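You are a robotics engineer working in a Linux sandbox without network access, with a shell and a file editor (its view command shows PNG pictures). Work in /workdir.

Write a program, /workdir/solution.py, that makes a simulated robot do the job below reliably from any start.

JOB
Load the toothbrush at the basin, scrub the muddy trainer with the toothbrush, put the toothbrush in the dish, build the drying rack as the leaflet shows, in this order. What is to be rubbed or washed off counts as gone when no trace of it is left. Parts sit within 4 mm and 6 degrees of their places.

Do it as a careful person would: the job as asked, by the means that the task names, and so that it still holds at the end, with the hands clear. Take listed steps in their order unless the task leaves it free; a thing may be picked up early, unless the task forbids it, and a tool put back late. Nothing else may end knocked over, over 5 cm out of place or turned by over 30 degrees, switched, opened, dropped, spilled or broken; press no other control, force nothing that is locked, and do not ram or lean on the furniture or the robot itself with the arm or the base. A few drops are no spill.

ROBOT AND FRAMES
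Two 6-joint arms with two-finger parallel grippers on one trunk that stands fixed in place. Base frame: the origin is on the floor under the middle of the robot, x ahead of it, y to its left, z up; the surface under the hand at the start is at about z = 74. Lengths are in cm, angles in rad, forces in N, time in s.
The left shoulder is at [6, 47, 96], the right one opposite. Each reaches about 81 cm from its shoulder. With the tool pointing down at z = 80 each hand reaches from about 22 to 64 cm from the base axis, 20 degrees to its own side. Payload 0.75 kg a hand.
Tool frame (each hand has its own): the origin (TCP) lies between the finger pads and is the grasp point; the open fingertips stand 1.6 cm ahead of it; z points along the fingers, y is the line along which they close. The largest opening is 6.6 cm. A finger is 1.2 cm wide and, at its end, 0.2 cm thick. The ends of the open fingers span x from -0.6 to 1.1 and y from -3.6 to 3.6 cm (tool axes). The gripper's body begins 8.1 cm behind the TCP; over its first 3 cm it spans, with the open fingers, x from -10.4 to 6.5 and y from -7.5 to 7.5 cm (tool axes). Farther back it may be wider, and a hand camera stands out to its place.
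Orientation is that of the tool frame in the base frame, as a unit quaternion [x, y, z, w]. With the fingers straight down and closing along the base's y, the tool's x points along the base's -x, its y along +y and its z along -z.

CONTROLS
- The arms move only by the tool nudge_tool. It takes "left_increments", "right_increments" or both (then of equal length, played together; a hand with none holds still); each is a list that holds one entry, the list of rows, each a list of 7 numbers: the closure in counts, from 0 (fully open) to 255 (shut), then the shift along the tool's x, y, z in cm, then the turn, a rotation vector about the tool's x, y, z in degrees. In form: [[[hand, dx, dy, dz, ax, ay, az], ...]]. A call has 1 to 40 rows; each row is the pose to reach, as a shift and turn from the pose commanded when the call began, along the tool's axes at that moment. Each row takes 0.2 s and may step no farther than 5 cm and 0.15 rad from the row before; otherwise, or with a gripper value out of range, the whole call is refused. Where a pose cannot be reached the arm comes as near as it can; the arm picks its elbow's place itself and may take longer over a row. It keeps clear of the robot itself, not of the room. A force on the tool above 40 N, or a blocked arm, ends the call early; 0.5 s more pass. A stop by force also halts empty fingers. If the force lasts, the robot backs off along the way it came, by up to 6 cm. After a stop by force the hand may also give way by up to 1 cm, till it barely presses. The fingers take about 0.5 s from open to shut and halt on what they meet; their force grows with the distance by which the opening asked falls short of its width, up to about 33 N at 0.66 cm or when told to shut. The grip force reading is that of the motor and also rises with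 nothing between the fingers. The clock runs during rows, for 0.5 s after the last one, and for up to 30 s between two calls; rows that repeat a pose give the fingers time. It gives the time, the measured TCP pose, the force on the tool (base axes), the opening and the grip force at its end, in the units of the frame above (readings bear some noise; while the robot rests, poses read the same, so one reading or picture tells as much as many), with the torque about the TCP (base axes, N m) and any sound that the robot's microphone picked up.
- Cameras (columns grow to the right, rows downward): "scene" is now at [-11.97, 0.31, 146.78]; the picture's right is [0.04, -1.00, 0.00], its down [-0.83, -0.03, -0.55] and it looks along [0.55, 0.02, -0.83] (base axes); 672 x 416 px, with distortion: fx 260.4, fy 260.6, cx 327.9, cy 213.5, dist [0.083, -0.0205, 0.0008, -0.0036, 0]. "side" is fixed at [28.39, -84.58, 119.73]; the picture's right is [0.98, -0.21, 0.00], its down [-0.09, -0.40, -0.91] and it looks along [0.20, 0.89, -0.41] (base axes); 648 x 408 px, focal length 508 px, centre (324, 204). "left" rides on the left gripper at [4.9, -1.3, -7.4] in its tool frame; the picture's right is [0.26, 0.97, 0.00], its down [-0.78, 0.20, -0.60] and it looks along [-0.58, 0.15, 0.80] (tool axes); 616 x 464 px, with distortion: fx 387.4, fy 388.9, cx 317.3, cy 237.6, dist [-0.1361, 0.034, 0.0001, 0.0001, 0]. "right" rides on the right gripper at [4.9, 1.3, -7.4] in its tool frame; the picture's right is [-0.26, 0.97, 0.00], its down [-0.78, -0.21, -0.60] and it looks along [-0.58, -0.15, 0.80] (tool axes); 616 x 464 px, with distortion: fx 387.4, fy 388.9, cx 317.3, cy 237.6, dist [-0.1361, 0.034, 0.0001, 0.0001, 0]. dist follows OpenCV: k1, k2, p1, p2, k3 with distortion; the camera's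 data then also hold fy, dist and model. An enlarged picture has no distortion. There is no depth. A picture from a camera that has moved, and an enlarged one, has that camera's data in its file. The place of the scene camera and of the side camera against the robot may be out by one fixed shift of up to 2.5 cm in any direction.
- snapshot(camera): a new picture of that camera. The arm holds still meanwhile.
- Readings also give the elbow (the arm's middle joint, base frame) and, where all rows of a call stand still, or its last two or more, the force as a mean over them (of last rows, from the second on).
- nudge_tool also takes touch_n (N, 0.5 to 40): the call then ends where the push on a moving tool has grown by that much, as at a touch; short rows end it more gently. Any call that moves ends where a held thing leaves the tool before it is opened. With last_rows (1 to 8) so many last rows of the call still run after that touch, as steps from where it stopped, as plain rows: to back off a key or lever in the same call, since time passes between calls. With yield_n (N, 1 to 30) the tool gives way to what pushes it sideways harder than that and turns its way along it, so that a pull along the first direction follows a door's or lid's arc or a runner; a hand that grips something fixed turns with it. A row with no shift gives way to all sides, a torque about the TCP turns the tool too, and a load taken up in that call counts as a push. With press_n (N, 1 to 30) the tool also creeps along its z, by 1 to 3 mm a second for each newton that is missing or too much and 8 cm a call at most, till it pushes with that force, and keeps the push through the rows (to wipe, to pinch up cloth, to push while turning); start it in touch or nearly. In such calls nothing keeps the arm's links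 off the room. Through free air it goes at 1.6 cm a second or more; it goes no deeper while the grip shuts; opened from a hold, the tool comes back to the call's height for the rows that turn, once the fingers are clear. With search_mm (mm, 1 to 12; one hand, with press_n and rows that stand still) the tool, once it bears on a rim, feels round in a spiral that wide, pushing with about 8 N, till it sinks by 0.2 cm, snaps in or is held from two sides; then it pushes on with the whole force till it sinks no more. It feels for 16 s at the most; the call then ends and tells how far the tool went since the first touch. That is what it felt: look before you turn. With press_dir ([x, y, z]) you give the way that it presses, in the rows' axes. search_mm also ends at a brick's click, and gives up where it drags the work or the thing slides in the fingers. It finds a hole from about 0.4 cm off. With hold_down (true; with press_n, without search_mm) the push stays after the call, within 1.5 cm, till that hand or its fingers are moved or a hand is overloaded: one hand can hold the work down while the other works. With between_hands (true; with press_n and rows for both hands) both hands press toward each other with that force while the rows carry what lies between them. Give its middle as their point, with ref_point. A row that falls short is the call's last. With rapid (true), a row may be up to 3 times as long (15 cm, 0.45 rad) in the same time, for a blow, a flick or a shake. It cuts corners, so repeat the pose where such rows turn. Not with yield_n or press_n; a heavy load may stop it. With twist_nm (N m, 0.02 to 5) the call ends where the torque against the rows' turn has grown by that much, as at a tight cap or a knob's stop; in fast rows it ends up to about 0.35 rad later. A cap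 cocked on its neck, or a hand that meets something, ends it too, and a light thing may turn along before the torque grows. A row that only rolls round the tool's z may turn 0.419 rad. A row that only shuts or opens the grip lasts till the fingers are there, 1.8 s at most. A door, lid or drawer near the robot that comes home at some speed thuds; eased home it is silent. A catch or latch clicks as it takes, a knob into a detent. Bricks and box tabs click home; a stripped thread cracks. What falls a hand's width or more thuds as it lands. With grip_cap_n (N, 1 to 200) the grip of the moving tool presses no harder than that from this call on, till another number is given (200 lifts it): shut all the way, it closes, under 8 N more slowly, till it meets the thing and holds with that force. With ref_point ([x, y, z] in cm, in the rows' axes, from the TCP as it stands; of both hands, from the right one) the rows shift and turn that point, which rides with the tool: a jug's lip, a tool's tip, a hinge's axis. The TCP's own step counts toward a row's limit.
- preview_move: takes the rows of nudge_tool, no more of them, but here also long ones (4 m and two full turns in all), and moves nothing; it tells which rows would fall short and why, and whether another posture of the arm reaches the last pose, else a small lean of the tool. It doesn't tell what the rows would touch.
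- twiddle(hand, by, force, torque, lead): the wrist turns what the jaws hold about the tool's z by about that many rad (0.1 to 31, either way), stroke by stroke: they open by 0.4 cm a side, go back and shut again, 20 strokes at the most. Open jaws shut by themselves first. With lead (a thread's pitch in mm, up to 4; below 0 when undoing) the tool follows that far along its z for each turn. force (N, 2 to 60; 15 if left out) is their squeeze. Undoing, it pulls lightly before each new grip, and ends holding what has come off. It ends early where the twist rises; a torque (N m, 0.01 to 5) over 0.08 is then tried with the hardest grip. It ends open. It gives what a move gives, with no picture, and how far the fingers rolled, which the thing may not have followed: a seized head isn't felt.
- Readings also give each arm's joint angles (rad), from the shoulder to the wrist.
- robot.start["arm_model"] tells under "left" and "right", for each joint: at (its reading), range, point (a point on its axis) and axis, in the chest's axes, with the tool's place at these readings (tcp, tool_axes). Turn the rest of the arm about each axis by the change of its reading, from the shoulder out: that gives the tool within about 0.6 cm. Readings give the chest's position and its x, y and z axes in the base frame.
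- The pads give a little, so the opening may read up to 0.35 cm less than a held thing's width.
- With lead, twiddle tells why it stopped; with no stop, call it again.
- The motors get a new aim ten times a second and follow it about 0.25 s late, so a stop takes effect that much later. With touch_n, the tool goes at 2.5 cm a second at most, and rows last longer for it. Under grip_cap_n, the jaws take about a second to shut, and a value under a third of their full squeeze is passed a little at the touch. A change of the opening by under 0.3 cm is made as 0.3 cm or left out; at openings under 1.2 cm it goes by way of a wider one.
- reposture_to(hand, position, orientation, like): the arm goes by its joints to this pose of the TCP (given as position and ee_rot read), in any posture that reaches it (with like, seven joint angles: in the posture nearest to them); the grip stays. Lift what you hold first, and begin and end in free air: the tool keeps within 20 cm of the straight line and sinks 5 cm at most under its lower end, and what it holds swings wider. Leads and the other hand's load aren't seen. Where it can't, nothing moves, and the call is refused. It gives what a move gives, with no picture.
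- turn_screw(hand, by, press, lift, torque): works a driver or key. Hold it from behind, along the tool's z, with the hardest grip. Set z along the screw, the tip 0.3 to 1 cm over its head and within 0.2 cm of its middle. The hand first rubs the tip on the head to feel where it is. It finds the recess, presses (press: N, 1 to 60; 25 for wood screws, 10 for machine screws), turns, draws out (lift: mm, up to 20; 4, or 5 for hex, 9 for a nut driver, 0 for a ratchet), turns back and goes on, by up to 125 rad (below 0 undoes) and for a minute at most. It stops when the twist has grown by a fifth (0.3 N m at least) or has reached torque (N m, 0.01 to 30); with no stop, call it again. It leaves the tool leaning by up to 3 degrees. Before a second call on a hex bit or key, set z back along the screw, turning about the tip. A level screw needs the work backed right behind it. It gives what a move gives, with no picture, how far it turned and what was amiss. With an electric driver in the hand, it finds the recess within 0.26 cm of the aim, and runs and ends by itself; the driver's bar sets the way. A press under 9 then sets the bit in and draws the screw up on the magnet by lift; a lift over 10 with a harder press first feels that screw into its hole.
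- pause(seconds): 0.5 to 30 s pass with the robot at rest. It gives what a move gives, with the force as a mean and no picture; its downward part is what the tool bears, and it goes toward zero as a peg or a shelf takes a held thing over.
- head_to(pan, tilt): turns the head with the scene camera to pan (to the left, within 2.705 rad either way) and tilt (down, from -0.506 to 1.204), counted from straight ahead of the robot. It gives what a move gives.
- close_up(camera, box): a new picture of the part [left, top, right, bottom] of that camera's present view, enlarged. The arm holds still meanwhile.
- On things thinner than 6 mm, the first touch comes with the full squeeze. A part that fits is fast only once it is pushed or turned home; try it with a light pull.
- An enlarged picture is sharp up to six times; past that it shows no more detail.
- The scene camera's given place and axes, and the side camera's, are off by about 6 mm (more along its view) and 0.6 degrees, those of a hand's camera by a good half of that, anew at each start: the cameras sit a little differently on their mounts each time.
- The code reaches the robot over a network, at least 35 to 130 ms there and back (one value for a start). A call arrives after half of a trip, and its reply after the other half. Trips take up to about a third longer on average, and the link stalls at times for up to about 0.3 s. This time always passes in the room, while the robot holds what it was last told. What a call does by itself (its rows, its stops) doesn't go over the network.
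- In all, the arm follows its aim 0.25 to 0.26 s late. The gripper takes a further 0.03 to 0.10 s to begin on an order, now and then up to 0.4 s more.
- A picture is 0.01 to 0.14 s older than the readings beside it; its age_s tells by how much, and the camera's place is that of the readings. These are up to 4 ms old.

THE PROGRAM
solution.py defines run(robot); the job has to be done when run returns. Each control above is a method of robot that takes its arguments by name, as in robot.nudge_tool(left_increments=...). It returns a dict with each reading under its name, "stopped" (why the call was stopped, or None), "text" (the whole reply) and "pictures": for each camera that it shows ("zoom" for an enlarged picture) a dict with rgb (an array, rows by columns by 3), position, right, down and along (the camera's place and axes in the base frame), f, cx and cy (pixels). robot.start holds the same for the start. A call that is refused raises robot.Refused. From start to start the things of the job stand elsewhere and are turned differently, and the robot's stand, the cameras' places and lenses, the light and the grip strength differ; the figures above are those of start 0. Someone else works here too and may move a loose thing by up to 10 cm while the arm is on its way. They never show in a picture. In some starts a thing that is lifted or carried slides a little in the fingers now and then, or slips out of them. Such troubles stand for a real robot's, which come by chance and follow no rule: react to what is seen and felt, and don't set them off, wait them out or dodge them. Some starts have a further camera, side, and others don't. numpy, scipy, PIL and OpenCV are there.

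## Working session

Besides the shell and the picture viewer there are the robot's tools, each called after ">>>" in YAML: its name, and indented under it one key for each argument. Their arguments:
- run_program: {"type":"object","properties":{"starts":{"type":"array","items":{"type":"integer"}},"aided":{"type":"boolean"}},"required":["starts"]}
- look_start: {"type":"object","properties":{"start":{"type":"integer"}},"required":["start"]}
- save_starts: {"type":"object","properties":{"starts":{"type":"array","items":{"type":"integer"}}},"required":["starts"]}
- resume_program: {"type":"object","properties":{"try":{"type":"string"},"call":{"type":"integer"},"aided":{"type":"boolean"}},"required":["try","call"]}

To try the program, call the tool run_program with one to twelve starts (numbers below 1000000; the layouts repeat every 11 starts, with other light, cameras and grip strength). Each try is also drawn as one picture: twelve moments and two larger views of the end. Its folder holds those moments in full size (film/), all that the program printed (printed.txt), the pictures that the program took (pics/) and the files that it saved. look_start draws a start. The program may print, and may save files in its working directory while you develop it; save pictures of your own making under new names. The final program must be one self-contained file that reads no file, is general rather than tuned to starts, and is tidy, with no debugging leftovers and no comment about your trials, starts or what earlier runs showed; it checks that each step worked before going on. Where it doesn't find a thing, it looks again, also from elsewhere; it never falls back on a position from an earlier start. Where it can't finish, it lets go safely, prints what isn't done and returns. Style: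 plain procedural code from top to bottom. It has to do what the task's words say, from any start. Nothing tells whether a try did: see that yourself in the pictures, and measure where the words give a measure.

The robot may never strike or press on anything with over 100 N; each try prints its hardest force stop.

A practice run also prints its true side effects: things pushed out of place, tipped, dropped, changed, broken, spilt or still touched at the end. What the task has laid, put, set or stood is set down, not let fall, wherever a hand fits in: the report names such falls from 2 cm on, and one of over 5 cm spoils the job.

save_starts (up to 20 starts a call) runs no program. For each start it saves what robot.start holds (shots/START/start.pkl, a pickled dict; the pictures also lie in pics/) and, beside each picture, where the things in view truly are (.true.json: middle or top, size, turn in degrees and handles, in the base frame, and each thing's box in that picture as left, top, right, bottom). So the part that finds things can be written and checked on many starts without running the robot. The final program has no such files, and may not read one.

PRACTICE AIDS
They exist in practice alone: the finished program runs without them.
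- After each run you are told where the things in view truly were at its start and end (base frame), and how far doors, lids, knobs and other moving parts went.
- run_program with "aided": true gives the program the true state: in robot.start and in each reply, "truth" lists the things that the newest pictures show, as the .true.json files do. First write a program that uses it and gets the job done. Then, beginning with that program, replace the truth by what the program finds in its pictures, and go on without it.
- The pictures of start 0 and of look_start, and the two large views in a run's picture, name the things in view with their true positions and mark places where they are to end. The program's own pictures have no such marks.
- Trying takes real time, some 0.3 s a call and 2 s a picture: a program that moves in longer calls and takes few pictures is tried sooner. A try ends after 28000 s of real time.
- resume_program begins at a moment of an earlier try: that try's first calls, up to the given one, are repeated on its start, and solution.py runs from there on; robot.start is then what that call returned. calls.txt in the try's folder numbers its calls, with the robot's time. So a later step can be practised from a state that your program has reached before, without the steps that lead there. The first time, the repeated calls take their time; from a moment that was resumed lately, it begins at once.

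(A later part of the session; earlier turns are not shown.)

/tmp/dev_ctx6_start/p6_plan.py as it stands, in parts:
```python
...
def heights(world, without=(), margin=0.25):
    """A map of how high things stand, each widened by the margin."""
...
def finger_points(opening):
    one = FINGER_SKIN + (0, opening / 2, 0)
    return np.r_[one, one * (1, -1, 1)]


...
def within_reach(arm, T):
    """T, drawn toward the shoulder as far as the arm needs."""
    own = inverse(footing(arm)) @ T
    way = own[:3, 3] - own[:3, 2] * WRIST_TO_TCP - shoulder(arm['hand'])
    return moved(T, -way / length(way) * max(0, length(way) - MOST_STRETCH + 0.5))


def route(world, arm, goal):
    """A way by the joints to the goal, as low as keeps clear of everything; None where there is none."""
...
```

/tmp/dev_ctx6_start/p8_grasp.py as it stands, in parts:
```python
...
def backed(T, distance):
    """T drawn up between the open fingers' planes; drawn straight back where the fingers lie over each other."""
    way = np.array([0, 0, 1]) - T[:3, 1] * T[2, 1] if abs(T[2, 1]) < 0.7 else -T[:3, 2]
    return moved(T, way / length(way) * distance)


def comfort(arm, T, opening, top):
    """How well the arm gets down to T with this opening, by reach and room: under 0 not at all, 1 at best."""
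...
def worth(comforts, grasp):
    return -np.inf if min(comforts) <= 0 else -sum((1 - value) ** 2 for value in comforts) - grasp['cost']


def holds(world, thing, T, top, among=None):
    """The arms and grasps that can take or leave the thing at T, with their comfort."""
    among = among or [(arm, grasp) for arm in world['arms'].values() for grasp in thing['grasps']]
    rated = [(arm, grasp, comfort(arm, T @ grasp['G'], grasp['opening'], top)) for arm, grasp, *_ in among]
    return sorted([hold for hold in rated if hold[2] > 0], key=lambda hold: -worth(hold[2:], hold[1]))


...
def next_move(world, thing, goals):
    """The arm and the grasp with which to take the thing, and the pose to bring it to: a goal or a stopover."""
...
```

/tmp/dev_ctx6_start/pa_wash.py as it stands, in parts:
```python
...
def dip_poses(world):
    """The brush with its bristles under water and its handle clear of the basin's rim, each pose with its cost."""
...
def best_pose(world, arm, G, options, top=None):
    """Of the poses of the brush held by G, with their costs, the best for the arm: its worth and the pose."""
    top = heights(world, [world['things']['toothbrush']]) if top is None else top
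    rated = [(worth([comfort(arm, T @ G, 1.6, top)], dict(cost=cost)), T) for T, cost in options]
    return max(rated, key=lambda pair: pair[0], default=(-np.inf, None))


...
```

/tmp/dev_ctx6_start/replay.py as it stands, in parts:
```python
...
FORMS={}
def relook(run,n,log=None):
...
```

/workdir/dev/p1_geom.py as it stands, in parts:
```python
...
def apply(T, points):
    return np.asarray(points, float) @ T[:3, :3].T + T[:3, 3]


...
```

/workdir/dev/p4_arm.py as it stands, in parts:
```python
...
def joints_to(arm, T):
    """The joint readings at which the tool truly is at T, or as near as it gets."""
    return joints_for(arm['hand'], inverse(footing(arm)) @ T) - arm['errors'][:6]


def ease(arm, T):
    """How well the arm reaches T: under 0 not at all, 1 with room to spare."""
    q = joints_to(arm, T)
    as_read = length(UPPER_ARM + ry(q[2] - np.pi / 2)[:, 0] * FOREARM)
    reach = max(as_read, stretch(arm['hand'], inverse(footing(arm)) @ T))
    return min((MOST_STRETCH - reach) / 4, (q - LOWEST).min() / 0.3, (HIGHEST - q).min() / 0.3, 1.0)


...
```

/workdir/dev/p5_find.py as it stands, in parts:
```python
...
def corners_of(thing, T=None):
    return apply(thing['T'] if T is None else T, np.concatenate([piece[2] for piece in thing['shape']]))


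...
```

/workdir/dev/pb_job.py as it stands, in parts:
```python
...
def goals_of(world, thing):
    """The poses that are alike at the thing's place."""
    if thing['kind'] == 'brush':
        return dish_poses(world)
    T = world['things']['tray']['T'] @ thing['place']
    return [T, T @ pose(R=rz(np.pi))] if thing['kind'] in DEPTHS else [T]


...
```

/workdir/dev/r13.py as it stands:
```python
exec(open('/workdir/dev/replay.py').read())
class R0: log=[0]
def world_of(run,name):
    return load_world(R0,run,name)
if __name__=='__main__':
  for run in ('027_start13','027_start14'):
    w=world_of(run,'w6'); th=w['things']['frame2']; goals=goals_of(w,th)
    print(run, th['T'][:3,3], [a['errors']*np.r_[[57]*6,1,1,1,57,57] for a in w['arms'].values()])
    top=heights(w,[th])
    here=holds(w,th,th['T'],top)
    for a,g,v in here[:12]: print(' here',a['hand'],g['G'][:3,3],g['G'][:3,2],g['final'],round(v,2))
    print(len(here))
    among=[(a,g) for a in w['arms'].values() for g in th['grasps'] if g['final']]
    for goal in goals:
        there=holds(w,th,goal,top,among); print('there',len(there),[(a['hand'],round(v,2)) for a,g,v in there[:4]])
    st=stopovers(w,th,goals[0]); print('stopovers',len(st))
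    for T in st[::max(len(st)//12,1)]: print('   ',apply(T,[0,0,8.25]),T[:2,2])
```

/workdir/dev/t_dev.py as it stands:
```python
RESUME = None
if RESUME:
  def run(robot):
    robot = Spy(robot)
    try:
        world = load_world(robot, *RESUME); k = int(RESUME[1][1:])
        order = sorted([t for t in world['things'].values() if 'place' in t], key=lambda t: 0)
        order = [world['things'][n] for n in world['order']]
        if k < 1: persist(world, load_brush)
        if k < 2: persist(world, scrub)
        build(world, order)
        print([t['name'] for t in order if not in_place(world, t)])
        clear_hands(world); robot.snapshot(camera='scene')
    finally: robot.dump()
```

```bash
cd /workdir/dev; cat > r14.py <<'EOF'
__name__='x'; exec(open('/workdir/dev/r13.py').read())
w=world_of('027_start16','w7'); th=w['things']['rail2']; goals=goals_of(w,th)
arm,grasp,T=next_move(w,th,goals)
goal=th['T']@grasp['G']; arm['opening']=grasp['opening']
hover = corners_of(th)[:, 2].max() + 1.5 - apply(goal, finger_points(grasp['opening']))[:, 2].min()
p=np.array(route(w,arm,within_reach(arm,backed(goal,hover))))
print(goal, arm['q']); print(p[-14:]); 
top=heights(w,[th]); here=holds(w,th,th['T'],top); print(len(here))
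for a,g,v in here[:30]: print(a['hand'],g['G'][:3,3],g['G'][:3,2],g['G'][:3,0],round(v,2), [round(comfort(a,goal@g['G'],g['opening'],top),2) for goal in goals])
EOF
python3 r14.py
```

```text
move rail2 -0.91
[[ -0.82  -0.16   0.55  31.24]
 [ -0.01   0.96   0.27 -29.37]
 [ -0.57   0.21  -0.79  76.12]
 [  0.     0.     0.     1.  ]] [-0.66 -0.33  1.85  0.04  1.61 -0.62]
[[ 0.57 -0.34  2.6  -0.55  0.31  1.06]
 [ 0.61 -0.34  2.63 -0.57  0.26  1.12]
 [ 0.65 -0.34  2.66 -0.59  0.21  1.18]
 [ 0.65 -0.31  2.67 -0.75  0.2   1.34]
 [ 0.65 -0.27  2.69 -0.98  0.2   1.58]
 [ 0.65 -0.23  2.7  -1.31  0.2   1.91]
 [ 0.65 -0.19  2.72 -1.7   0.2   2.3 ]
 [ 0.65 -0.14  2.73 -2.05  0.2   2.65]
 [ 0.65 -0.09  2.73 -2.3   0.2   2.91]
 [ 0.65 -0.04  2.74 -2.47  0.22  2.95]
 [ 0.65  0.01  2.75 -2.58  0.26 -2.95]
 [ 0.65  0.06  2.75 -2.66  0.32 -2.95]
 [ 0.65  0.12  2.75 -2.72  0.37 -2.93]
 [ 0.65  0.17  2.75 -2.77  0.42 -2.89]]
14
right [ 0.4  -4.35  1.22] [-0.26  0.55 -0.79] [-0.   -0.82 -0.57] 0.62 [1.0, -1.0]
right [0.   7.48 0.69] [-0.   -0.57 -0.82] [-0.   -0.82  0.57] 1.0 [-1.0, 1.0]
right [ 0.41 -4.48  1.17] [-0.26  0.62 -0.74] [-0.   -0.77 -0.64] 0.55 [1.0, -1.0]
right [0.   7.68 0.97] [-0.   -0.57 -0.82] [ 0.    0.82 -0.57] 0.62 [-1.0, 1.0]
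right [0.   7.52 0.62] [-0.   -0.64 -0.77] [-0.   -0.77  0.64] 0.69 [-1.0, 1.0]
right [0.   7.78 0.93] [-0.   -0.64 -0.77] [ 0.    0.77 -0.64] 0.62 [-1.0, 1.0]
right [0.   7.88 0.88] [-0.   -0.71 -0.71] [ 0.    0.71 -0.71] 0.63 [-1.0, 1.0]
right [0.32 7.5  1.07] [-0.26 -0.41 -0.88] [-0.   -0.91  0.42] 1.0 [-1.0, 1.0]
right [0.31 7.58 1.01] [-0.26 -0.48 -0.84] [-0.   -0.87  0.5 ] 1.0 [-1.0, 1.0]
right [-0.   -7.36  0.99] [ 0.    0.34 -0.94] [-0.   -0.94 -0.34] 0.3 [1.0, -1.0]
right [0.31 7.66 0.94] [-0.26 -0.55 -0.79] [-0.   -0.82  0.57] 1.0 [-1.0, 1.0]
right [0.3  7.72 0.85] [-0.26 -0.62 -0.74] [-0.   -0.77  0.64] 0.31 [-1.0, 1.0]
right [0.42 8.1  1.1 ] [-0.26 -0.68 -0.68] [ 0.    0.71 -0.71] 0.27 [-1.0, 1.0]
right [0.41 7.98 1.17] [-0.26 -0.62 -0.74] [ 0.    0.77 -0.64] 0.1 [-1.0, 1.0]
```

```bash
cd /workdir/dev; cat > r14.py <<'EOF'
__name__='x'; exec(open('/workdir/dev/r13.py').read())
w,arm,th,a,k=relook('027_start19',60)
w['things']['toothbrush']['grasps']=FORMS['toothbrush']['grasps']
top=heights(w,[th]); G=arm['grasp']; print(G[:3,3],G[:3,2])
r=[(worth([comfort(arm,T@G,1.6,top)],dict(cost=c)),ease(arm,T@G),ease(arm,backed(T@G,3)),comfort(arm,T@G,1.6,top),T[:3,0],joints_to(arm,T@G)) for T,c in dip_poses(w)]
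for x in sorted(r,key=lambda x:-x[1])[:8]: print(np.array(x[:4]),x[4],x[5])
w=world_of('027_start19','w0'); br=w['things']['toothbrush']; top=heights(w,[br]); D=dip_poses(w)
for a,g,v in holds(w,br,br['T'],top,[(w['arms']['left'],g) for g in br['grasps'] if g['G'][0,3]<4])[:60:4]:
    b,T=best_pose(w,a,g['G'],D,top); print(g['G'][:3,3],g['G'][:3,2],round(v,2),round(g['cost'],2),round(b,2), T is not None and round(ease(a,T@g['G']),2))
EOF
python3 r14.py
```

```text
[-2.16 -0.01  1.36] [ 0.65  0.01 -0.76]
[ -inf  0.83  0.84 -1.  ] [ 0.44 -0.76 -0.48] [ 0.22  0.9   1.12 -0.4   0.47 -1.11]
[ -inf  0.75  1.   -1.  ] [ 0.62 -0.62 -0.48] [ 0.31  0.92  1.07 -0.72  0.64 -0.58]
[ -inf  0.71  0.86 -1.  ] [ 0.23 -0.84 -0.48] [ 0.14  0.94  1.04  0.13  0.48 -1.86]
[-0.36  0.55  0.86  0.92] [ 0.44 -0.76 -0.48] [ 0.21  0.98  0.88 -0.2   0.76 -1.18]
[-0.3   0.53  0.81  0.88] [ 0.76  0.44 -0.48] [0.23 0.99 0.87 0.15 0.8  0.96]
[-0.34  0.51  0.75  0.84] [ 0.62 -0.62 -0.48] [ 0.28  0.99  0.86 -0.42  0.85 -0.74]
[ -inf  0.44  0.74 -1.  ] [ 0.76 -0.44 -0.48] [ 0.38  1.02  0.89 -0.79  0.91 -0.32]
[-0.45  0.42  0.7   0.7 ] [ 0.41 -0.71 -0.57] [ 0.22  0.99  0.82 -0.29  0.88 -1.16]
[-1.5   0.    0.95] [ 0.  0. -1.] 0.96 0.04 -inf -5.02
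[-1.62  0.    1.05] [ 0.17  0.   -0.98] 1.0 0.06 -inf -5.18
[-1.77  0.    1.09] [ 0.34  0.   -0.94] 1.0 0.09 -inf -5.32
[-3.45  0.    0.96] [-0.09  0.   -1.  ] 1.0 0.11 -0.95 0.33
[-3.62  0.    1.05] [ 0.17  0.   -0.98] 1.0 0.12 -0.66 0.47
[-3.7   0.    1.08] [ 0.26  0.   -0.97] 1.0 0.13 -0.61 0.6
[-3.71  0.    0.93] [ 0.34 -0.   -0.94] 1.0 0.15 -0.57 0.55
[-5.56  0.    1.01] [ 0.09  0.   -1.  ] 1.0 0.17 -0.63 0.51
[-5.62  0.    1.05] [ 0.17  0.   -0.98] 1.0 0.18 -0.61 0.65
[-2.21  0.    1.37] [ 0.57  0.   -0.82] 1.0 0.19 -0.49 0.33
[-4.1   0.    1.39] [ 0.5   0.   -0.87] 1.0 0.21 -0.39 0.41
[-6.1   0.    1.39] [ 0.5   0.   -0.87] 0.92 0.27 -0.29 0.72
[-3.38 -0.    1.05] [-0.17  0.   -0.98] 0.55 0.12 -1.27 0.26
[-5.3  -0.    1.08] [-0.26  0.   -0.97] 0.58 0.19 -1.16 0.21
[-6.21  0.    1.37] [ 0.57  0.   -0.82] 0.37 0.31 -0.27 0.81
```

```bash
cd /workdir/dev; wc -l p*.py d_aid.py t_dev.py; cat build.sh; cat p1_geom.py p2_shapes.py
```

```text
  131 p1_geom.py
  143 p2_shapes.py
  201 p3_see.py
  177 p4_arm.py
  285 p5_find.py
  141 p6_plan.py
   84 p7_ready.py
  122 p8_grasp.py
  209 p9_carry.py
  160 pa_wash.py
  123 pb_job.py
   93 d_aid.py
   14 t_dev.py
 1883 total
#!/bin/bash
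# usage: build.sh [extra files]  -> /workdir/solution.py
cd /workdir/dev; cat $(ls p[0-9a-z]_*.py) "$@" > ../solution.py; python3 -m py_compile ../solution.py && wc -l ../solution.py
import contextlib

import cv2
import numpy as np
from scipy import ndimage
from scipy.spatial import ConvexHull, cKDTree
from scipy.spatial.transform import Rotation

TABLE, WATER = 74.0, 3.0
DECK_X, DECK_Z = 17.7, 83.5
DEG = np.pi / 180
SIDE = {'left': -1.0, 'right': 1.0}


class Mishap(Exception):
    """One try at a step has failed."""


# ---------------------------------------------------------------- geometry

def turn(vector):
    return cv2.Rodrigues(np.array(vector, float))[0]


def turn_of(R):
    return Rotation.from_matrix(R).as_rotvec()


def rx(a):
    c, s = np.cos(a), np.sin(a)
    return np.array([[1, 0, 0], [0, c, -s], [0, s, c]])


def ry(a):
    c, s = np.cos(a), np.sin(a)
    return np.array([[c, 0, s], [0, 1, 0], [-s, 0, c]])


def rz(a):
    c, s = np.cos(a), np.sin(a)
    return np.array([[c, -s, 0], [s, c, 0], [0, 0, 1]])


def pose(place=(0, 0, 0), R=np.eye(3)):
    T = np.eye(4)
    T[:3, :3], T[:3, 3] = R, place
    return T


def inverse(T):
    return pose(-T[:3, :3].T @ T[:3, 3], T[:3, :3].T)


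def apply(T, points):
    return np.asarray(points, float) @ T[:3, :3].T + T[:3, 3]


def moved(T, step):
    """T shifted, and turned about its own origin, in base axes."""
    return pose(T[:3, 3] + step[:3], turn(step[3:]) @ T[:3, :3] if len(step) > 3 else T[:3, :3])


def gap(T, goal):
    """The step for which moved(T, step) is the goal."""
    return np.r_[goal[:3, 3] - T[:3, 3], turn_of(goal[:3, :3] @ T[:3, :3].T)]


def raised(T, height):
    return moved(T, [0, 0, height])


def heading(T):
    return np.arctan2(T[1, 0], T[0, 0])


def length(v):
    return float(np.linalg.norm(v))


def aim(yaw, pitch=0.0, lean=0.0):
    """Fingers down, then pitched ahead and leant to the left of the heading yaw; degrees."""
    return rz(yaw * DEG) @ ry(-pitch * DEG) @ rx(lean * DEG) @ np.diag([-1.0, 1.0, -1.0])


# ---------------------------------------------------------------- the arm's joints

UPPER_ARM = np.array([5.955, 0.0, 30.0])
FOREARM, WRIST_TO_TCP = 30.0, 19.99
TOOL_AXES = np.array([[0, 0, 1.0], [0, 1, 0], [-1, 0, 0]])


def shoulder(hand):
    return np.array([6.0, -47.0 * SIDE[hand], 96.0])


def chain(hand, q):
    """The tool's pose, and each joint's place and axis, at the six joint angles q."""
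    s = SIDE[hand]
    waist = rz(s * q[0])
    elbow = shoulder(hand) + waist @ ry(q[1]) @ UPPER_ARM
    fore = waist @ ry(q[1] + q[2] - np.pi / 2)
    wrist = elbow + fore[:, 0] * FOREARM
    rolled = fore @ rx(s * q[3])
    end = rolled @ ry(q[4]) @ rx(s * q[5])
    places = np.array([shoulder(hand), shoulder(hand), elbow, wrist, wrist, wrist])
    axes = np.array([s * waist[:, 2], waist[:, 1], waist[:, 1], s * fore[:, 0], rolled[:, 1], s * end[:, 0]])
    return pose(wrist + end[:, 0] * WRIST_TO_TCP, end @ TOOL_AXES), places, axes


def jacobian(hand, q):
    T, places, axes = chain(hand, q)
    return np.c_[np.cross(axes, T[:3, 3] - places), axes].T


def stretch(hand, T):
    """The distance from the shoulder to the wrist at this pose of the tool."""
    return length(T[:3, 3] - T[:3, 2] * WRIST_TO_TCP - shoulder(hand))


def joints_for(hand, T):
    s, upper = SIDE[hand], length(UPPER_ARM)
    w = T[:3, 3] - T[:3, 2] * WRIST_TO_TCP - shoulder(hand)
    d = min(length(w), upper + FOREARM - 1e-6)
    bend = np.arctan2(UPPER_ARM[0], UPPER_ARM[2])
    waist = np.arctan2(w[1], w[0])
    lift = (np.pi / 2 - np.arctan2(w[2], np.hypot(w[0], w[1])) - bend
            - np.arccos(np.clip((upper ** 2 + d ** 2 - FOREARM ** 2) / (2 * upper * d), -1, 1)))
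    elbow = np.pi + bend - np.arccos(np.clip((upper ** 2 + FOREARM ** 2 - d ** 2) / (2 * upper * FOREARM), -1, 1))
    M = (rz(waist) @ ry(lift + elbow - np.pi / 2)).T @ T[:3, :3] @ TOOL_AXES.T
    return np.array([s * waist, lift, elbow, s * np.arctan2(M[1, 0], -M[2, 0]),
                     np.arccos(np.clip(M[0, 0], -1, 1)), s * np.arctan2(M[0, 1], M[0, 2])])


# ---------------------------------------------------------------- the things' shapes

# A shape is a list of convex pieces (layer, tint, corner points), in cm in the thing's own frame.
# Higher layers are drawn over lower ones; a fraction of a layer counts as being a little nearer.
# A tint's row holds the colour mix that falls at its border and the least fall that counts.
TEAL, WOOD, CLOTH, RED, YELLOW, GREEN, SOLE, LIT, BLACK, GREY, PLAIN, HIDING = range(12)
MASKING = (BLACK, HIDING)
UNTRACED = (GREY, PLAIN, HIDING)
TINTS = np.array([[-1, 1, 0, .015], [1, 0, -1, .02], [-1, 0, .4, .02], [1, -.5, -.5, .03], [.5, .5, -1, .03],
                  [0, 1, -1, .015], [0, 0, -1, .025], [.33, .33, .33, .008], [-.33, -.33, -.33, .025],
                  [0, 0, 0, 1], [0, 0, 0, 1], [0, 0, 0, 1]])

# The left trainer's upper, heel to toe: x, then seven y and seven z of each cross-section.
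UPPER = np.array([
    [-12.61, -0.77, -0.88, 0.36, -0.05, -0.53, 1.07, 0.72, 3.22, 4.12, 5.4, 6.01, 5.55, 4.08, 3.2],
    [-12.04, -2.04, -1.96, -0.46, 0.05, 0.5, 2.12, 1.98, 3.16, 5.32, 8.26, 9.13, 8.35, 5.07, 3.1],
    [-11, -3.03, -2.99, -1.46, 0.04, 1.55, 3.02, 3.03, 3.13, 5.39, 8.87, 9.37, 8.79, 5.01, 3.13],
    [-9.5, -3.53, -3.56, -2.24, -0.01, 2.3, 3.57, 3.58, 3.11, 5.12, 8.28, 8.59, 8.18, 4.73, 3.14],
    [-7.5, -3.56, -3.61, -2.66, 0.03, 2.72, 3.61, 3.66, 3.1, 4.94, 7.81, 7.91, 7.66, 4.75, 3.1],
    [-5, -3.38, -3.47, -2.79, 0.09, 2.79, 3.56, 3.61, 2.89, 4.83, 7.91, 7.67, 7.89, 4.94, 2.89],
    [-2.5, -3.35, -3.43, -2.46, 0.19, 2.18, 3.57, 3.68, 2.65, 5.09, 8.37, 8.3, 8.87, 5.18, 2.68],
    [-0.5, -3.56, -3.59, -2.16, 0.25, 2.1, 3.83, 3.85, 2.51, 5.1, 7.83, 8.32, 8.26, 4.91, 2.46],
    [2, -4.29, -4.19, -2.44, 0.22, 2.71, 4.29, 4.44, 2.31, 4.51, 6.52, 7.35, 6.29, 4.36, 2.22],
    [4.5, -4.54, -4.23, -2.65, 0.12, 3.48, 4.27, 4.49, 2.14, 3.84, 5.3, 6.07, 4.76, 3.56, 2.1],
    [7, -4.15, -3.85, -2.7, -0.05, 3.19, 3.71, 3.98, 2.12, 3.31, 4.45, 5, 3.72, 3.09, 2.12],
    [9, -3.73, -3.36, -2.48, -0.2, 2.57, 3.04, 3.36, 2.2, 3.1, 3.97, 4.33, 3.48, 2.96, 2.22],
    [10.6, -3.06, -2.72, -1.98, -0.31, 1.71, 2.24, 2.55, 2.52, 3.07, 3.66, 3.86, 3.51, 3.07, 2.52],
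    [11.95, -1.91, -1.73, -1.27, -0.38, 0.55, 0.95, 1.31, 2.77, 2.99, 3.29, 3.45, 3.24, 3.02, 2.75],
    [12.33, -0.72, -0.96, -0.64, -0.43, -0.48, -0.24, 0.05, 2.95, 2.88, 2.78, 2.8, 2.74, 2.81, 2.91]])
# The left insole, heel to toe: x, inner edge, outer edge.
INSOLE = np.array([
    [-11.05, -10.7, -10, -9, -7.5, -5, -2.5, -0.5, 1.5, 3.5, 5.5, 7, 8.5, 10, 11.2, 12.8, 13.21],
    [-0.15, -1.27, -1.94, -2.35, -2.49, -2.45, -2.4, -2.53, -3.08, -3.66, -3.96, -3.94, -3.77, -3.45, -3.01, -1.83, -1],
    [0.12, 1.25, 1.99, 2.45, 2.61, 2.68, 2.84, 3.12, 3.49, 3.83, 3.92, 3.71, 3.38, 2.89, 2.32, 0.79, -0.24]]).T
# The toothbrush, tail to head, bristles down: x, half width, z of the middle, half height.
HANDLE = np.array([[-9.15, -8.7, -7.5, -4, -1, 1.5, 4, 5.5, 6.5, 7.8, 8.8, 9.15],
                   [0.2, 0.64, 0.63, 0.55, 0.63, 0.36, 0.23, 0.38, 0.67, 0.63, 0.53, 0.22],
                   [0.5, 0.36, 0.38, 0.35, 0.32, 0.44, 0.48, 0.49, 0.48, 0.49, 0.45, 0.55],
                   [0.1, 0.5, 0.41, 0.43, 0.45, 0.32, 0.29, 0.31, 0.33, 0.29, 0.4, 0.09]]).T


def box(xs, ys, zs):
    return np.array([[x, y, z] for x in xs for y in ys for z in zs], float)


def ring(radius, count=16):
    a = np.arange(count) * 2 * np.pi / count
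    return radius * np.c_[np.cos(a), np.sin(a)]


def rounded(half_x, half_y, radius, z):
    return np.array([[sx * (half_x - radius + radius * np.cos(a)), sy * (half_y - radius + radius * np.sin(a)), z]
                     for sx in (-1, 1) for sy in (-1, 1) for a in np.linspace(0, np.pi / 2, 4)])


def loft(sections, tint, layer=0):
    return [(layer, tint, np.r_[a, b]) for a, b in zip(sections, sections[1:])]


def tray_shape():
    shape = [(-4, GREY, np.r_[rounded(14.7, 14.7, 1.4, 0), rounded(15, 15, 1.6, 1.6)]),
             (-2, GREY, box((-12.5, 12.5), (-.2, .2), (.3, 1.6))), (-1, LIT, box((-12.46, 12.46), (-.19, .19), [1.92]))]
    shape += [(-3, LIT, box((x - .27, x + .27), (-11.15, 11.15), [.82])) for x in range(-12, 13, 2)]
    for place in box((-6, 6), (-13.2, 13.2), [0]):
        shape.append((0.05, GREY, box((-1.1, 1.1), (-.95, .95), (.3, 2.8)) + place))
        for k in (-1, 1):
            shape += [(0, LIT, box((-1.03, 1.03), (k * .63, k * .94), [2.76]) + place),
                      (0, LIT, box((k * .73, k * 1.03), (-.94, .94), [2.76]) + place)]
    return shape


def frame_shape():
    shape, ys = [(0, TEAL, box((-5.5, 5.5), (-.42, .42), (z - .65, z + .65))) for z in (5.16, 12.16)], (-.52, .52)
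    for x in (-6, 6):
        pieces = [box((-.66, .66), ys, zs) for zs in ((2.4, 7), (6.9, 14.3))] + [
            np.r_[box((-.4, .4), ys, [0]), box((-.66, .66), ys, (.3, 2.45))], box((-1.26, 1.26), ys, (14.21, 15.13))]
        pieces += [np.r_[box((k * .69, k * 1.26), ys, (15, 15.94)), box((k * .92, k * 1.26), ys, [16.39])]
                   for k in (-1, 1)]
        shape += [(0, TEAL, piece + (x, 0, 0)) for piece in pieces]
    return shape


def rail_shape():
    rod = loft([np.insert(ring(.58, 24), 1, y, 1) for y in np.linspace(-14, 14, 5)], WOOD)
    return rod + [(0, TEAL, box((-.82, .82), (k * 14.06, k * 15.1), (-.82, .82))) for k in (-1, 1)]


def insole_shape(side, ball=0.0, toe=0.0):
    """The insole, sloping down from its ball and from its toe on. A hanging forefoot is too limp to go by."""
    sections = [box([x], (side * a, side * b), [.4 - ball * max(x - 1.5, 0) - toe * max(x - 7, 0)]) for x, a, b in INSOLE]
    return loft(sections[:9], SOLE, 0.5) + loft(sections[8:], HIDING if ball else SOLE, 0.5)


def trainer_shape(side):
    upper = [np.c_[np.full(7, row[0]), side * row[1:8], row[8:]] for row in UPPER]
    sole = [np.r_[box([row[0] * 1.03], [side * (row[1] - .35)], (0, row[8])),
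                  box([row[0] * 1.03], [side * (row[7] + .35)], (0, row[14]))] for row in UPPER]
    return loft(upper, CLOTH) + loft(sole, PLAIN, -0.9) + [(0, PLAIN, box((-12.4, -11), (-.6, .6), (9, 10.6)))]


def brush_shape():
    handle = loft([np.c_[np.full(12, x), ring(1, 12) * (w, h) + (0, z)] for x, w, z, h in HANDLE], GREEN, 0.2)
    return handle + [(0.1, PLAIN, box((6.3, 8.8), (-.5, .5), (-.75, .2)))]


def brush_rest_shape():
    return [(-2, TEAL, box((-6.5, 6.5), (-1.5, 1.5), (0, .3)))] + [
        (-1, TEAL, box((x - .35, x + .35), (-1.3, 1.3), (.3, 2.1))) for x in (-5.9, 5.9)]


def insole_rest_shape():
    return [(-2, WOOD, box((-8.5, 8.5), (-.6, .6), (0, 1.2)))] + [
        (-1, WOOD, box((x - .6, x + .6), (-10, 10), (0, 1.6))) for x in (-8.35, 1.5, 8.35)]


def basin_shape():
    rings = [np.c_[ring(r, 48), np.full(48, z)] for r, z in ((4.75, 0), (5.95, 1.3), (6.88, 3.3), (7.47, 6.01))]
    return [(0, RED, np.concatenate(rings))]


def dish_shape():
    return [(-1, YELLOW, np.r_[rounded(11.25, 4.02, 1.33, 1.44), rounded(11.03, 3.72, 1.33, 0)])]


def finger_shape(width, tint):
    shape = []
    for k in (-1, 1):
        y = k * (width / 2 + np.array([0, .17, .69, 3.17, 2.79, .8, 2.8]))
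        shape.append((1, tint, np.r_[box((-.22, .78), y[:2], [1.6]), box([-2.73], y[2:4], [-5.5]),
                                     box([2.23], y[[2, 4]], [-5.5])]))
        root = np.r_[ring(.66) + (2.47, -5.61), [[2.9, -7], [0, -7]]]
        shape.append((2, HIDING, np.concatenate([np.insert(root, 1, v, 1) for v in y[5:]])))
    return shape


def hand_shape():
    """The gripper behind its fingers: slide, finger roots, motor, bracket and camera."""
    return [(2, HIDING, piece) for piece in (
        box((-3.2, 3.2), (-7.5, 7.5), (-10.8, -8.1)), box((-2.8, 2.8), (-6.5, 6.5), (-8.1, -5.5)),
        box((-3.8, 3.8), (-3.5, 3.5), (-23.5, -10.8)), box((-11, 0), (-2.5, 2.5), (-15, -9)),
        box((3, 6.6), (-2.4, 2.4), (-9.8, -6.8)))]
```

```bash
cd /workdir/dev; cat p3_see.py p4_arm.py
```

```text
# ---------------------------------------------------------------- fitting shapes to pictures

def camera_pose(picture):
    u, _, vt = np.linalg.svd(np.array([picture['right'], picture['down'], picture['along']], float).T)
    return pose(picture['position'], u @ vt)


def white_of(rgb):
    """The colour of the bright, nearly colourless parts of a picture: mostly the table."""
    pixels = cv2.blur(rgb, (5, 5))[::4, ::4].reshape(-1, 3).astype(float) + 1
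    pixels = pixels[pixels.min(1) > np.percentile(pixels.min(1), 80)]
    return np.median(pixels, axis=0)


def make_view(picture, body, mount, white=None):
    """A picture freed of distortion and colour cast; its camera lies at body['T'] @ mount."""
    rgb = picture['rgb']
    f, centre = np.array([picture['f'], picture.get('fy', picture['f'])]), np.array([picture['cx'], picture['cy']])
    image = rgb.astype(np.float32) / np.float32(white_of(rgb) if white is None else white)
    valid = np.ones(rgb.shape[:2], np.uint8)
    if 'dist' in picture:
        K = np.array([[f[0], 0, centre[0]], [0, f[1], centre[1]], [0, 0, 1]])
        margin = 24 if picture['dist'][0] < 0 else 0
        centre = centre + margin
        wide = np.array([[f[0], 0, centre[0]], [0, f[1], centre[1]], [0, 0, 1]])
        size = (rgb.shape[1] + 2 * margin, rgb.shape[0] + 2 * margin)
        maps = cv2.initUndistortRectifyMap(K, np.array(picture['dist'], float), None, wide, size, cv2.CV_32FC1)
        image = cv2.remap(image, *maps, cv2.INTER_LINEAR, borderMode=cv2.BORDER_REPLICATE)
        valid = cv2.remap(valid, *maps, cv2.INTER_NEAREST)
    valid = cv2.erode(valid, np.ones((7, 7), np.uint8), borderValue=0) > 0
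    return dict(image=cv2.GaussianBlur(image, (0, 0), 0.8), valid=valid, f=f, centre=centre, body=body, mount=mount)


def eye(view):
    return view['body']['T'] @ view['mount']


def project(view, points):
    local = apply(inverse(eye(view)), points)
    return local[..., :2] / np.maximum(local[..., 2:], 1e-3) * view['f'] + view['centre']


def rays(view, pixels):
    flat = (np.reshape(pixels, (-1, 2)) - view['centre']) / view['f']
    return np.c_[flat, np.ones(len(flat))] @ eye(view)[:3, :3].T


def on_level(view, pixels, z):
    origin, way = eye(view)[:3, 3], rays(view, pixels)
    return origin + way * ((z - origin[2]) / np.minimum(way[:, 2:], -1e-3))


def sample(image, pixels, outside=0):
    pixels = np.float32(pixels)
    index = np.rint(pixels).astype(int)
    inside = (index >= 0).all(-1) & (index[..., 0] < image.shape[1]) & (index[..., 1] < image.shape[0])
    index[~inside] = 0
    return np.where(inside, image[index[..., 1], index[..., 0]], outside)


def paint(view, things):
    """Draws the things far to near. Gives each pixel's thing and tint, and the outlines of the convex pieces."""
    height, width = view['valid'].shape
    to_camera = inverse(eye(view))
    pieces = []
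    for number, thing in enumerate(things):
        T = to_camera @ thing['T']
        for layer, tint, own in thing['shape']:
            local = apply(T, own)
            near = local[:, 2] < 1.0
            if near.all():
                continue
            if near.any():
                a, b = np.repeat(local[~near], near.sum(), 0), np.tile(local[near], ((~near).sum(), 1))
                local = np.r_[local[~near], a + (b - a) * (a[:, 2:] - 1.0) / (a[:, 2:] - b[:, 2:])]
            pixels = local[:, :2] / local[:, 2:] * view['f'] + view['centre']
            if (pixels.max(0) < 0).any() or (pixels.min(0) > (width, height)).any():
                continue
            hull = cv2.convexHull(np.float32(pixels), returnPoints=False)[:, 0]
            pieces.append((int(layer), 8 * layer - length(local.mean(0)), number, tint, pixels[hull], local[hull]))
    pieces.sort(key=lambda piece: piece[:2])
    labels = np.full((height, width), -1, np.int32)
    for _, _, number, tint, pixels, _ in pieces:
        cv2.fillConvexPoly(labels, np.int32(np.rint(pixels * 16)), number * len(TINTS) + tint, shift=4)
    return labels, [piece[2:] for piece in pieces]


def outline(view, things, spacing=6.0):
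    """Points along the visible borders of the things. Near ones have a stride of more than a pixel."""
    labels, pieces = paint(view, things)
    pieces = [piece for piece in pieces if piece[1] not in UNTRACED]
    if not pieces:
        return None
    number, tint = (np.concatenate([np.full(len(piece[2]), piece[k]) for piece in pieces]) for k in (0, 1))
    a, A = (np.concatenate([piece[k] for piece in pieces]) for k in (2, 3))
    b, B = (np.concatenate([np.roll(piece[k], -1, 0) for piece in pieces]) for k in (2, 3))
    size = np.linalg.norm(b - a, axis=1) + 1e-9
    count = np.clip(np.ceil(size / spacing), 1, 600).astype(int)
    edge = np.repeat(np.arange(len(a)), count)
    s = ((np.arange(len(edge)) - np.repeat(np.cumsum(count) - count, count) + 0.5) / count[edge])[:, None]
    pixel = a[edge] + (b - a)[edge] * s
    normal = ((b - a) / size[:, None])[edge] @ np.array([[0, -1.0], [1, 0]])
    t = s * A[edge, 2:] / (s * A[edge, 2:] + (1 - s) * B[edge, 2:])
    place = apply(eye(view), A[edge] + (B - A)[edge] * t)
    number, tint = number[edge], tint[edge]
    keep = sample(view['valid'], pixel, False) & (sample(labels, pixel - normal, -1) == number * len(TINTS) + tint)
    for reach in (2.0, 3.5):
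        beyond = sample(labels, pixel + reach * normal, -1)
        keep &= (beyond < 0) | ((beyond % len(TINTS) != tint) & ~np.isin(beyond % len(TINTS), MASKING))
    depth = (A[edge] + (B - A)[edge] * t)[:, 2]
    keep &= (tint != CLOTH) | (depth > 13)
    mix = np.where((tint == GREEN) & (beyond >= 0) & (beyond % len(TINTS) == YELLOW), TEAL, tint)
    own = np.empty_like(place)
    for k, thing in enumerate(things):
        own[number == k] = apply(inverse(thing['T']), place[number == k])
    points = dict(number=number, tint=tint, mix=mix, own=own, pixel=pixel, normal=normal,
                  weight=np.minimum(size / count, spacing)[edge],
                  stride=np.maximum(view['f'][0] / depth / 18, 1))
    return {key: value[keep] for key, value in points.items()} if keep.any() else None


def find_borders(view, points, span):
    """How many strides along each normal the picture has the border of that tint, and whether it has one."""
    steps = np.arange(-span - 1.0, span + 1.01, 0.5)
    where = np.float32(points['pixel'][:, None] + np.outer(points['stride'], steps)[..., None] * points['normal'][:, None])
    colours = cv2.remap(view['image'], where[..., 0], where[..., 1], cv2.INTER_LINEAR, borderMode=cv2.BORDER_REPLICATE)
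    profile = np.einsum('nsc,nc->ns', colours, TINTS[points['mix'], :3])
    fall = (profile[:, :-2] - profile[:, 2:]) / TINTS[points['mix'], 3:]
    steps = steps[1:-1]
    peak = (fall[:, 1:-1] >= fall[:, :-2]) & (fall[:, 1:-1] > fall[:, 2:]) & (fall[:, 1:-1] > 1)
    merit = peak * np.minimum(fall[:, 1:-1], 6) * np.exp(-0.5 * (steps[1:-1] / (0.7 * span)) ** 2)
    best, rows = merit.argmax(1) + 1, np.arange(len(fall))
    before, top, after = fall[rows, best - 1], fall[rows, best], fall[rows, best + 1]
    shift = 0.25 * (before - after) / np.minimum(before - 2 * top + after, -1e-6)
    return steps[best] + np.clip(shift, -0.5, 0.5), merit.max(1) > 0


def fit(views, things, free, spans=(12, 8, 5, 3, 3), only=None):
    """Moves the free bodies, each given with the spread or covariance of its pose, till the outlines fit the pictures.

    Gives, for each thing, the length of outline in view (pixels) and the share of it that fits, and the covariance.
    """
    bodies = [body for body, _ in free]
    start = [body['T'].copy() for body in bodies]
    prior = np.zeros((6 * len(free),) * 2)
    for k, (_, spread) in enumerate(free):
        cover = np.diag(spread ** 2) if spread.ndim == 1 else spread
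        prior[6 * k:6 * k + 6, 6 * k:6 * k + 6] = np.linalg.inv(cover + 1e-10 * np.eye(6))
    slot = {id(body): 6 * k for k, body in enumerate(bodies)}
    used = np.array([only is None or any(thing is one for one in only) for thing in things])
    normal_matrix = prior
    for span in spans:
        seen, good, terms = np.zeros((len(things), len(TINTS))), np.zeros((len(things), len(TINTS))), []
        for view in views:
            points = outline(view, things)
            if points is None:
                continue
            offset, found = find_borders(view, points, span)
            np.add.at(seen, (points['number'], points['tint']), points['weight'])
            np.add.at(good, (points['number'], points['tint']), points['weight'] * (found & (np.abs(offset) < 1.8)))
            found &= used[points['number']]
            points = {key: value[found] for key, value in points.items()}
            terms.append((view, points, points['pixel'] + (offset[found] * points['stride'])[:, None] * points['normal']))
        for _ in range(3 if free else 0):
            normal_matrix = prior
            pull = prior @ np.concatenate([gap(body['T'], T) for body, T in zip(bodies, start)])
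            for view, points, target in terms:
                miss, rows, depth = border_terms(view, things, points, target, slot)
                noise = np.hypot(0.6, np.where(points['tint'] == CLOTH, 0.08, 0.02) * view['f'][0] / depth)
                doubtful = miss / np.maximum(0.3 * span * points['stride'], noise)
                trust = points['weight'] / 40 / noise ** 2 / (1 + doubtful ** 2) ** (1 if span > 9 else 2)
                normal_matrix = normal_matrix + (rows.T * trust) @ rows
                pull = pull + rows.T @ (trust * miss)
            step = np.linalg.solve(normal_matrix, pull)
            for k, body in enumerate(bodies):
                body['T'] = moved(body['T'], step[6 * k:6 * k + 6])
    share = np.minimum(good.sum(1) / (seen.sum(1) + 1), ((good + 20) / (seen + 20)).min(1) + 0.15)
    return dict(seen=seen.sum(1), share=share, cover=np.linalg.inv(normal_matrix) if free else None)


def border_terms(view, things, points, target, slot):
    """Each border point's miss in pixels, and how the bodies' steps change it."""
    poses = np.array([thing['T'] for thing in things])[points['number']]
    place = np.einsum('nij,nj->ni', poses[:, :3, :3], points['own']) + poses[:, :3, 3]
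    camera = eye(view)
    local = apply(inverse(camera), place)
    flat, depth = local[:, :2] / local[:, 2:], local[:, 2]
    miss = ((target - flat * view['f'] - view['centre']) * points['normal']).sum(1)
    scaled = points['normal'] * view['f'] / depth[:, None]
    way = np.c_[scaled, -(scaled * flat).sum(1)] @ camera[:3, :3].T
    rows = np.zeros((len(place), 6 * len(slot)))
    for k, thing in enumerate(things):
        if id(thing) in slot:
            mine, at = points['number'] == k, slot[id(thing)]
            rows[mine, at:at + 6] += np.c_[way[mine], np.cross(place[mine] - thing['T'][:3, 3], way[mine])]
    if id(view['body']) in slot:
        at = slot[id(view['body'])]
        rows[:, at:at + 6] -= np.c_[way, np.cross(place - view['body']['T'][:3, 3], way)]
    return miss, rows, depth


# ---------------------------------------------------------------- the arms

LOWEST = np.array([-2.95, -1.7, 0.2, -2.95, 0.2, -2.95])
HIGHEST = np.array([2.95, 1.15, 2.95, 2.95, 2.1, 2.95])
MOST_STRETCH = 59.3
FRICTION = np.array([0.14, 1.1, 0.4, 0.16, 0.25, 0.18]) * DEG
LEAST_MOVE = np.array([0.04, 0.04, 0.05, 0.1, 0.1, 0.15]) * DEG
# How far the six joint readings, the shoulder's place and its tilt may be out.
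ERROR_SPREAD = np.r_[[3 * DEG] * 6, [1.5] * 3, [0.5 * DEG] * 2]
OPEN = 6.6


def read_tool(reply, hand):
    return pose(reply[hand + '_position'], Rotation.from_quat(reply[hand + '_ee_rot']).as_matrix())


def new_arm(hand, start):
    mount = inverse(read_tool(start, hand)) @ camera_pose(start['pictures'][hand])
    return dict(hand=hand, errors=np.zeros(11), cover=np.diag(ERROR_SPREAD ** 2), looks=[], mount=mount, order=None,
                edges=np.array([-FRICTION, FRICTION]), opening=OPEN, held=None, parked=False)


def take_readings(world, reply):
    """Keeps each arm's joint angles, sharpened by the finer reading of the tool's pose, and its jaws' width."""
    weights = 1 / np.r_[[0.015] * 3, [0.0008] * 3]
    for hand, arm in world['arms'].items():
        q = np.delete(reply[hand + '_joint angles'], 2)
        A = jacobian(hand, q) * weights[:, None]
        miss = gap(chain(hand, q)[0], read_tool(reply, hand)) * weights
        arm['q'] = q + np.linalg.solve(A.T @ A + np.eye(6) / 0.0007 ** 2, A.T @ miss)
        arm['width'] = reply[hand + '_gripper_width']
        if arm['held']:
            arm['held']['T'] = tool(arm) @ inverse(arm['grasp'])
    return reply


def footing(arm):
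    errors, centre = arm['errors'], shoulder(arm['hand'])
    return pose(centre + errors[6:9], turn([errors[9], errors[10], 0])) @ pose(-centre)


def tool(arm, q=None):
    """Where the tool truly is at these joint readings."""
    return footing(arm) @ chain(arm['hand'], (arm['q'] if q is None else q) + arm['errors'][:6])[0]


def joints_to(arm, T):
    """The joint readings at which the tool truly is at T, or as near as it gets."""
    return joints_for(arm['hand'], inverse(footing(arm)) @ T) - arm['errors'][:6]


def ease(arm, T):
    """How well the arm reaches T: under 0 not at all, 1 with room to spare."""
    q = joints_to(arm, T)
    as_read = length(UPPER_ARM + ry(q[2] - np.pi / 2)[:, 0] * FOREARM)
    reach = max(as_read, stretch(arm['hand'], inverse(footing(arm)) @ T))
    return min((MOST_STRETCH - reach) / 4, (q - LOWEST).min() / 0.3, (HIGHEST - q).min() / 0.3, 1.0)


def error_terms(arm, q):
    """How the tool's pose changes with each of the arm's errors."""
    J = jacobian(arm['hand'], q + arm['errors'][:6])
    lever = tool(arm, q)[:3, 3] - shoulder(arm['hand'])
    return np.c_[J, np.eye(6)[:, :3], np.r_[np.cross(np.eye(3)[:2], lever).T, np.eye(3)[:, :2]]]


def calibrate(arm):
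    """Fits the arm's errors to all that its camera has seen, the latest look counting most."""
    for _ in range(4):
        normal_matrix, pull = np.diag(ERROR_SPREAD ** -2.0), -arm['errors'] / ERROR_SPREAD ** 2
        for age, look in enumerate(arm['looks'][::-1]):
            slack = np.r_[[0.07] * 3, [0.15 * DEG] * 3] * (1 + age / 10 if age else 0.2)
            trust = np.linalg.inv(look['cover'] + np.diag(slack ** 2))
            miss, A = gap(tool(arm, look['q']), look['T']), error_terms(arm, look['q'])
            trust /= np.sqrt(1 + miss @ trust @ miss / 30)
            normal_matrix, pull = normal_matrix + A.T @ trust @ A, pull + A.T @ trust @ miss
        arm['errors'] = arm['errors'] + np.linalg.solve(normal_matrix, pull)
    arm['cover'] = np.linalg.inv(normal_matrix)


def doubt(arm, q):
    """The spread of the tool's true pose at these readings."""
    A = error_terms(arm, q)
    return np.sqrt(np.diag(A @ arm['cover'] @ A.T))


def sag(q):
    """How far the arm's own weight holds each joint from its order."""
    fore = q[1] + q[2] - np.pi / 2
    out = np.cos(q[4]) * np.cos(fore) - np.sin(q[4]) * np.cos(q[3]) * np.sin(fore)
    down = np.sin(q[4]) * np.cos(fore) + np.cos(q[4]) * np.cos(q[3]) * np.sin(fore)
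    return -DEG * np.array([0, 1.2 * np.sin(q[1] + 0.2) + 0.68 * np.cos(fore) + 0.33 * out, 0.37 * np.cos(fore), 0,
                            0.3 * (np.cos(q[4]) * np.cos(q[3]) * np.cos(fore) - np.sin(q[4]) * np.sin(fore)), 0])


def closure(opening):
    return float(np.interp(opening, [0, 2.51, 4.48, OPEN], [255, 160, 80, 0]))


def release(arm):
    """Notes that the thing has left the hand, and has to be looked for."""
    thing, arm['held'] = arm['held'], None
    thing.update(thing['resting'], lost=True)
    return thing


def swing_to(world, arm, q):
    """Goes by the joints through free air; after it the arm's order is known."""
    T = chain(arm['hand'], q)[0]
    take_readings(world, world['robot'].reposture_to(
        hand=arm['hand'], position=T[:3, 3].tolist(), orientation=Rotation.from_matrix(T[:3, :3]).as_quat().tolist(),
        like=np.insert(q, 2, 0).tolist()))
    arm['order'] = q


def send(world, arm, orders, **options):
    """Plays joint orders as rows."""
    hand, poses = arm['hand'], [chain(arm['hand'], arm['order'])[0]]
    steps = [arm['order']]
    for order in orders:
        step = gap(poses[-1], chain(hand, order)[0])
        count = int(max(length(step[:3]) / 4.2, length(step[3:]) / 0.13)) + 1
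        for q in np.linspace(steps[-1], order, count + 1)[1:]:
            steps.append(q)
            poses.append(chain(hand, q)[0])
    arm['parked'] = False
    for first in range(0, len(poses) - 1, 40):
        local = [inverse(poses[first]) @ T for T in poses[first + 1:first + 41]]
        rows = [[closure(arm['opening']), *T[:3, 3].tolist(), *(turn_of(T[:3, :3]) / DEG).tolist()] for T in local]
        reply = take_readings(world, world['robot'].nudge_tool(**{hand + '_increments': [rows]}, **options))
        arm['order'] = arm['q'] + sag(arm['q']) if reply['stopped'] else steps[first + len(rows)]
        if arm['held'] and arm['width'] < 0.4 * arm['held_width']:
            raise Mishap('the %s has slipped out of the fingers' % release(arm)['name'])
        if reply['stopped']:
            raise Mishap('the %s arm was stopped: %s' % (hand, reply['stopped']))


def follow(world, arm, path, pace=2.5, learn=True):
    """Leads the arm along a list of joint readings, at so many cm a row, against its weight and friction."""
    start = arm['q']
    path = np.array([start, *path])
    if np.abs(np.diff(path, axis=0)).max() > 0.8:
        raise Mishap("the %s arm's joints don't allow that way" % arm['hand'])
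    poses = [chain(arm['hand'], q)[0] for q in path]
    steps = np.array([gap(a, b) for a, b in zip(poses, poses[1:])])
    rows = np.max([np.linalg.norm(steps[:, :3], axis=1) / pace, np.linalg.norm(steps[:, 3:], axis=1) / pace * 20,
                   np.abs(np.diff(path, axis=0)).max(1) / pace * 20], axis=0)
    along = np.r_[0, np.cumsum(rows + 1e-9)]
    count = int(along[-1] + 2 * min(along[-1], 1.5)) + 1
    ramp = np.minimum(np.minimum(np.arange(count) + 1, np.arange(count, 0, -1) - 0.5), 3)
    goals = np.array([np.interp(np.cumsum(ramp) / ramp.sum() * along[-1], along, joint) for joint in path.T]).T
    lag, turning, way, orders = arm['order'] - start - sag(start), start.copy(), np.zeros(6), []
    for q in goals:
        moving = np.abs(q - turning) > LEAST_MOVE
        way = np.where(moving, np.sign(q - turning), way)
        turning = np.where(moving, q, turning)
        lag = np.where(way > 0, arm['edges'][1], np.where(way < 0, arm['edges'][0], lag))
        orders.append(q + sag(q) + lag)
    send(world, arm, orders)
    if learn:
        change = np.clip(path[-1] - arm['q'], -0.6 * DEG, 0.6 * DEG) * np.abs(way)
        arm['edges'] += change * np.where([way < 0, way > 0], 0.5, 0.2) + 0.04 * ([-FRICTION, FRICTION] - arm['edges'])


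def line(arm, goal, start=None):
    """The joint readings along the straight way to the goal."""
    start = tool(arm) if start is None else start
    step = gap(start, goal)
    count = int(max(length(step[:3]), length(step[3:]) * 20)) + 1
    return [joints_to(arm, moved(start, step * k / count)) for k in range(1, count + 1)]


def set_jaws(world, arm, opening, **options):
    arm['opening'] = opening
    send(world, arm, [arm['order']] * 2, **options)
```

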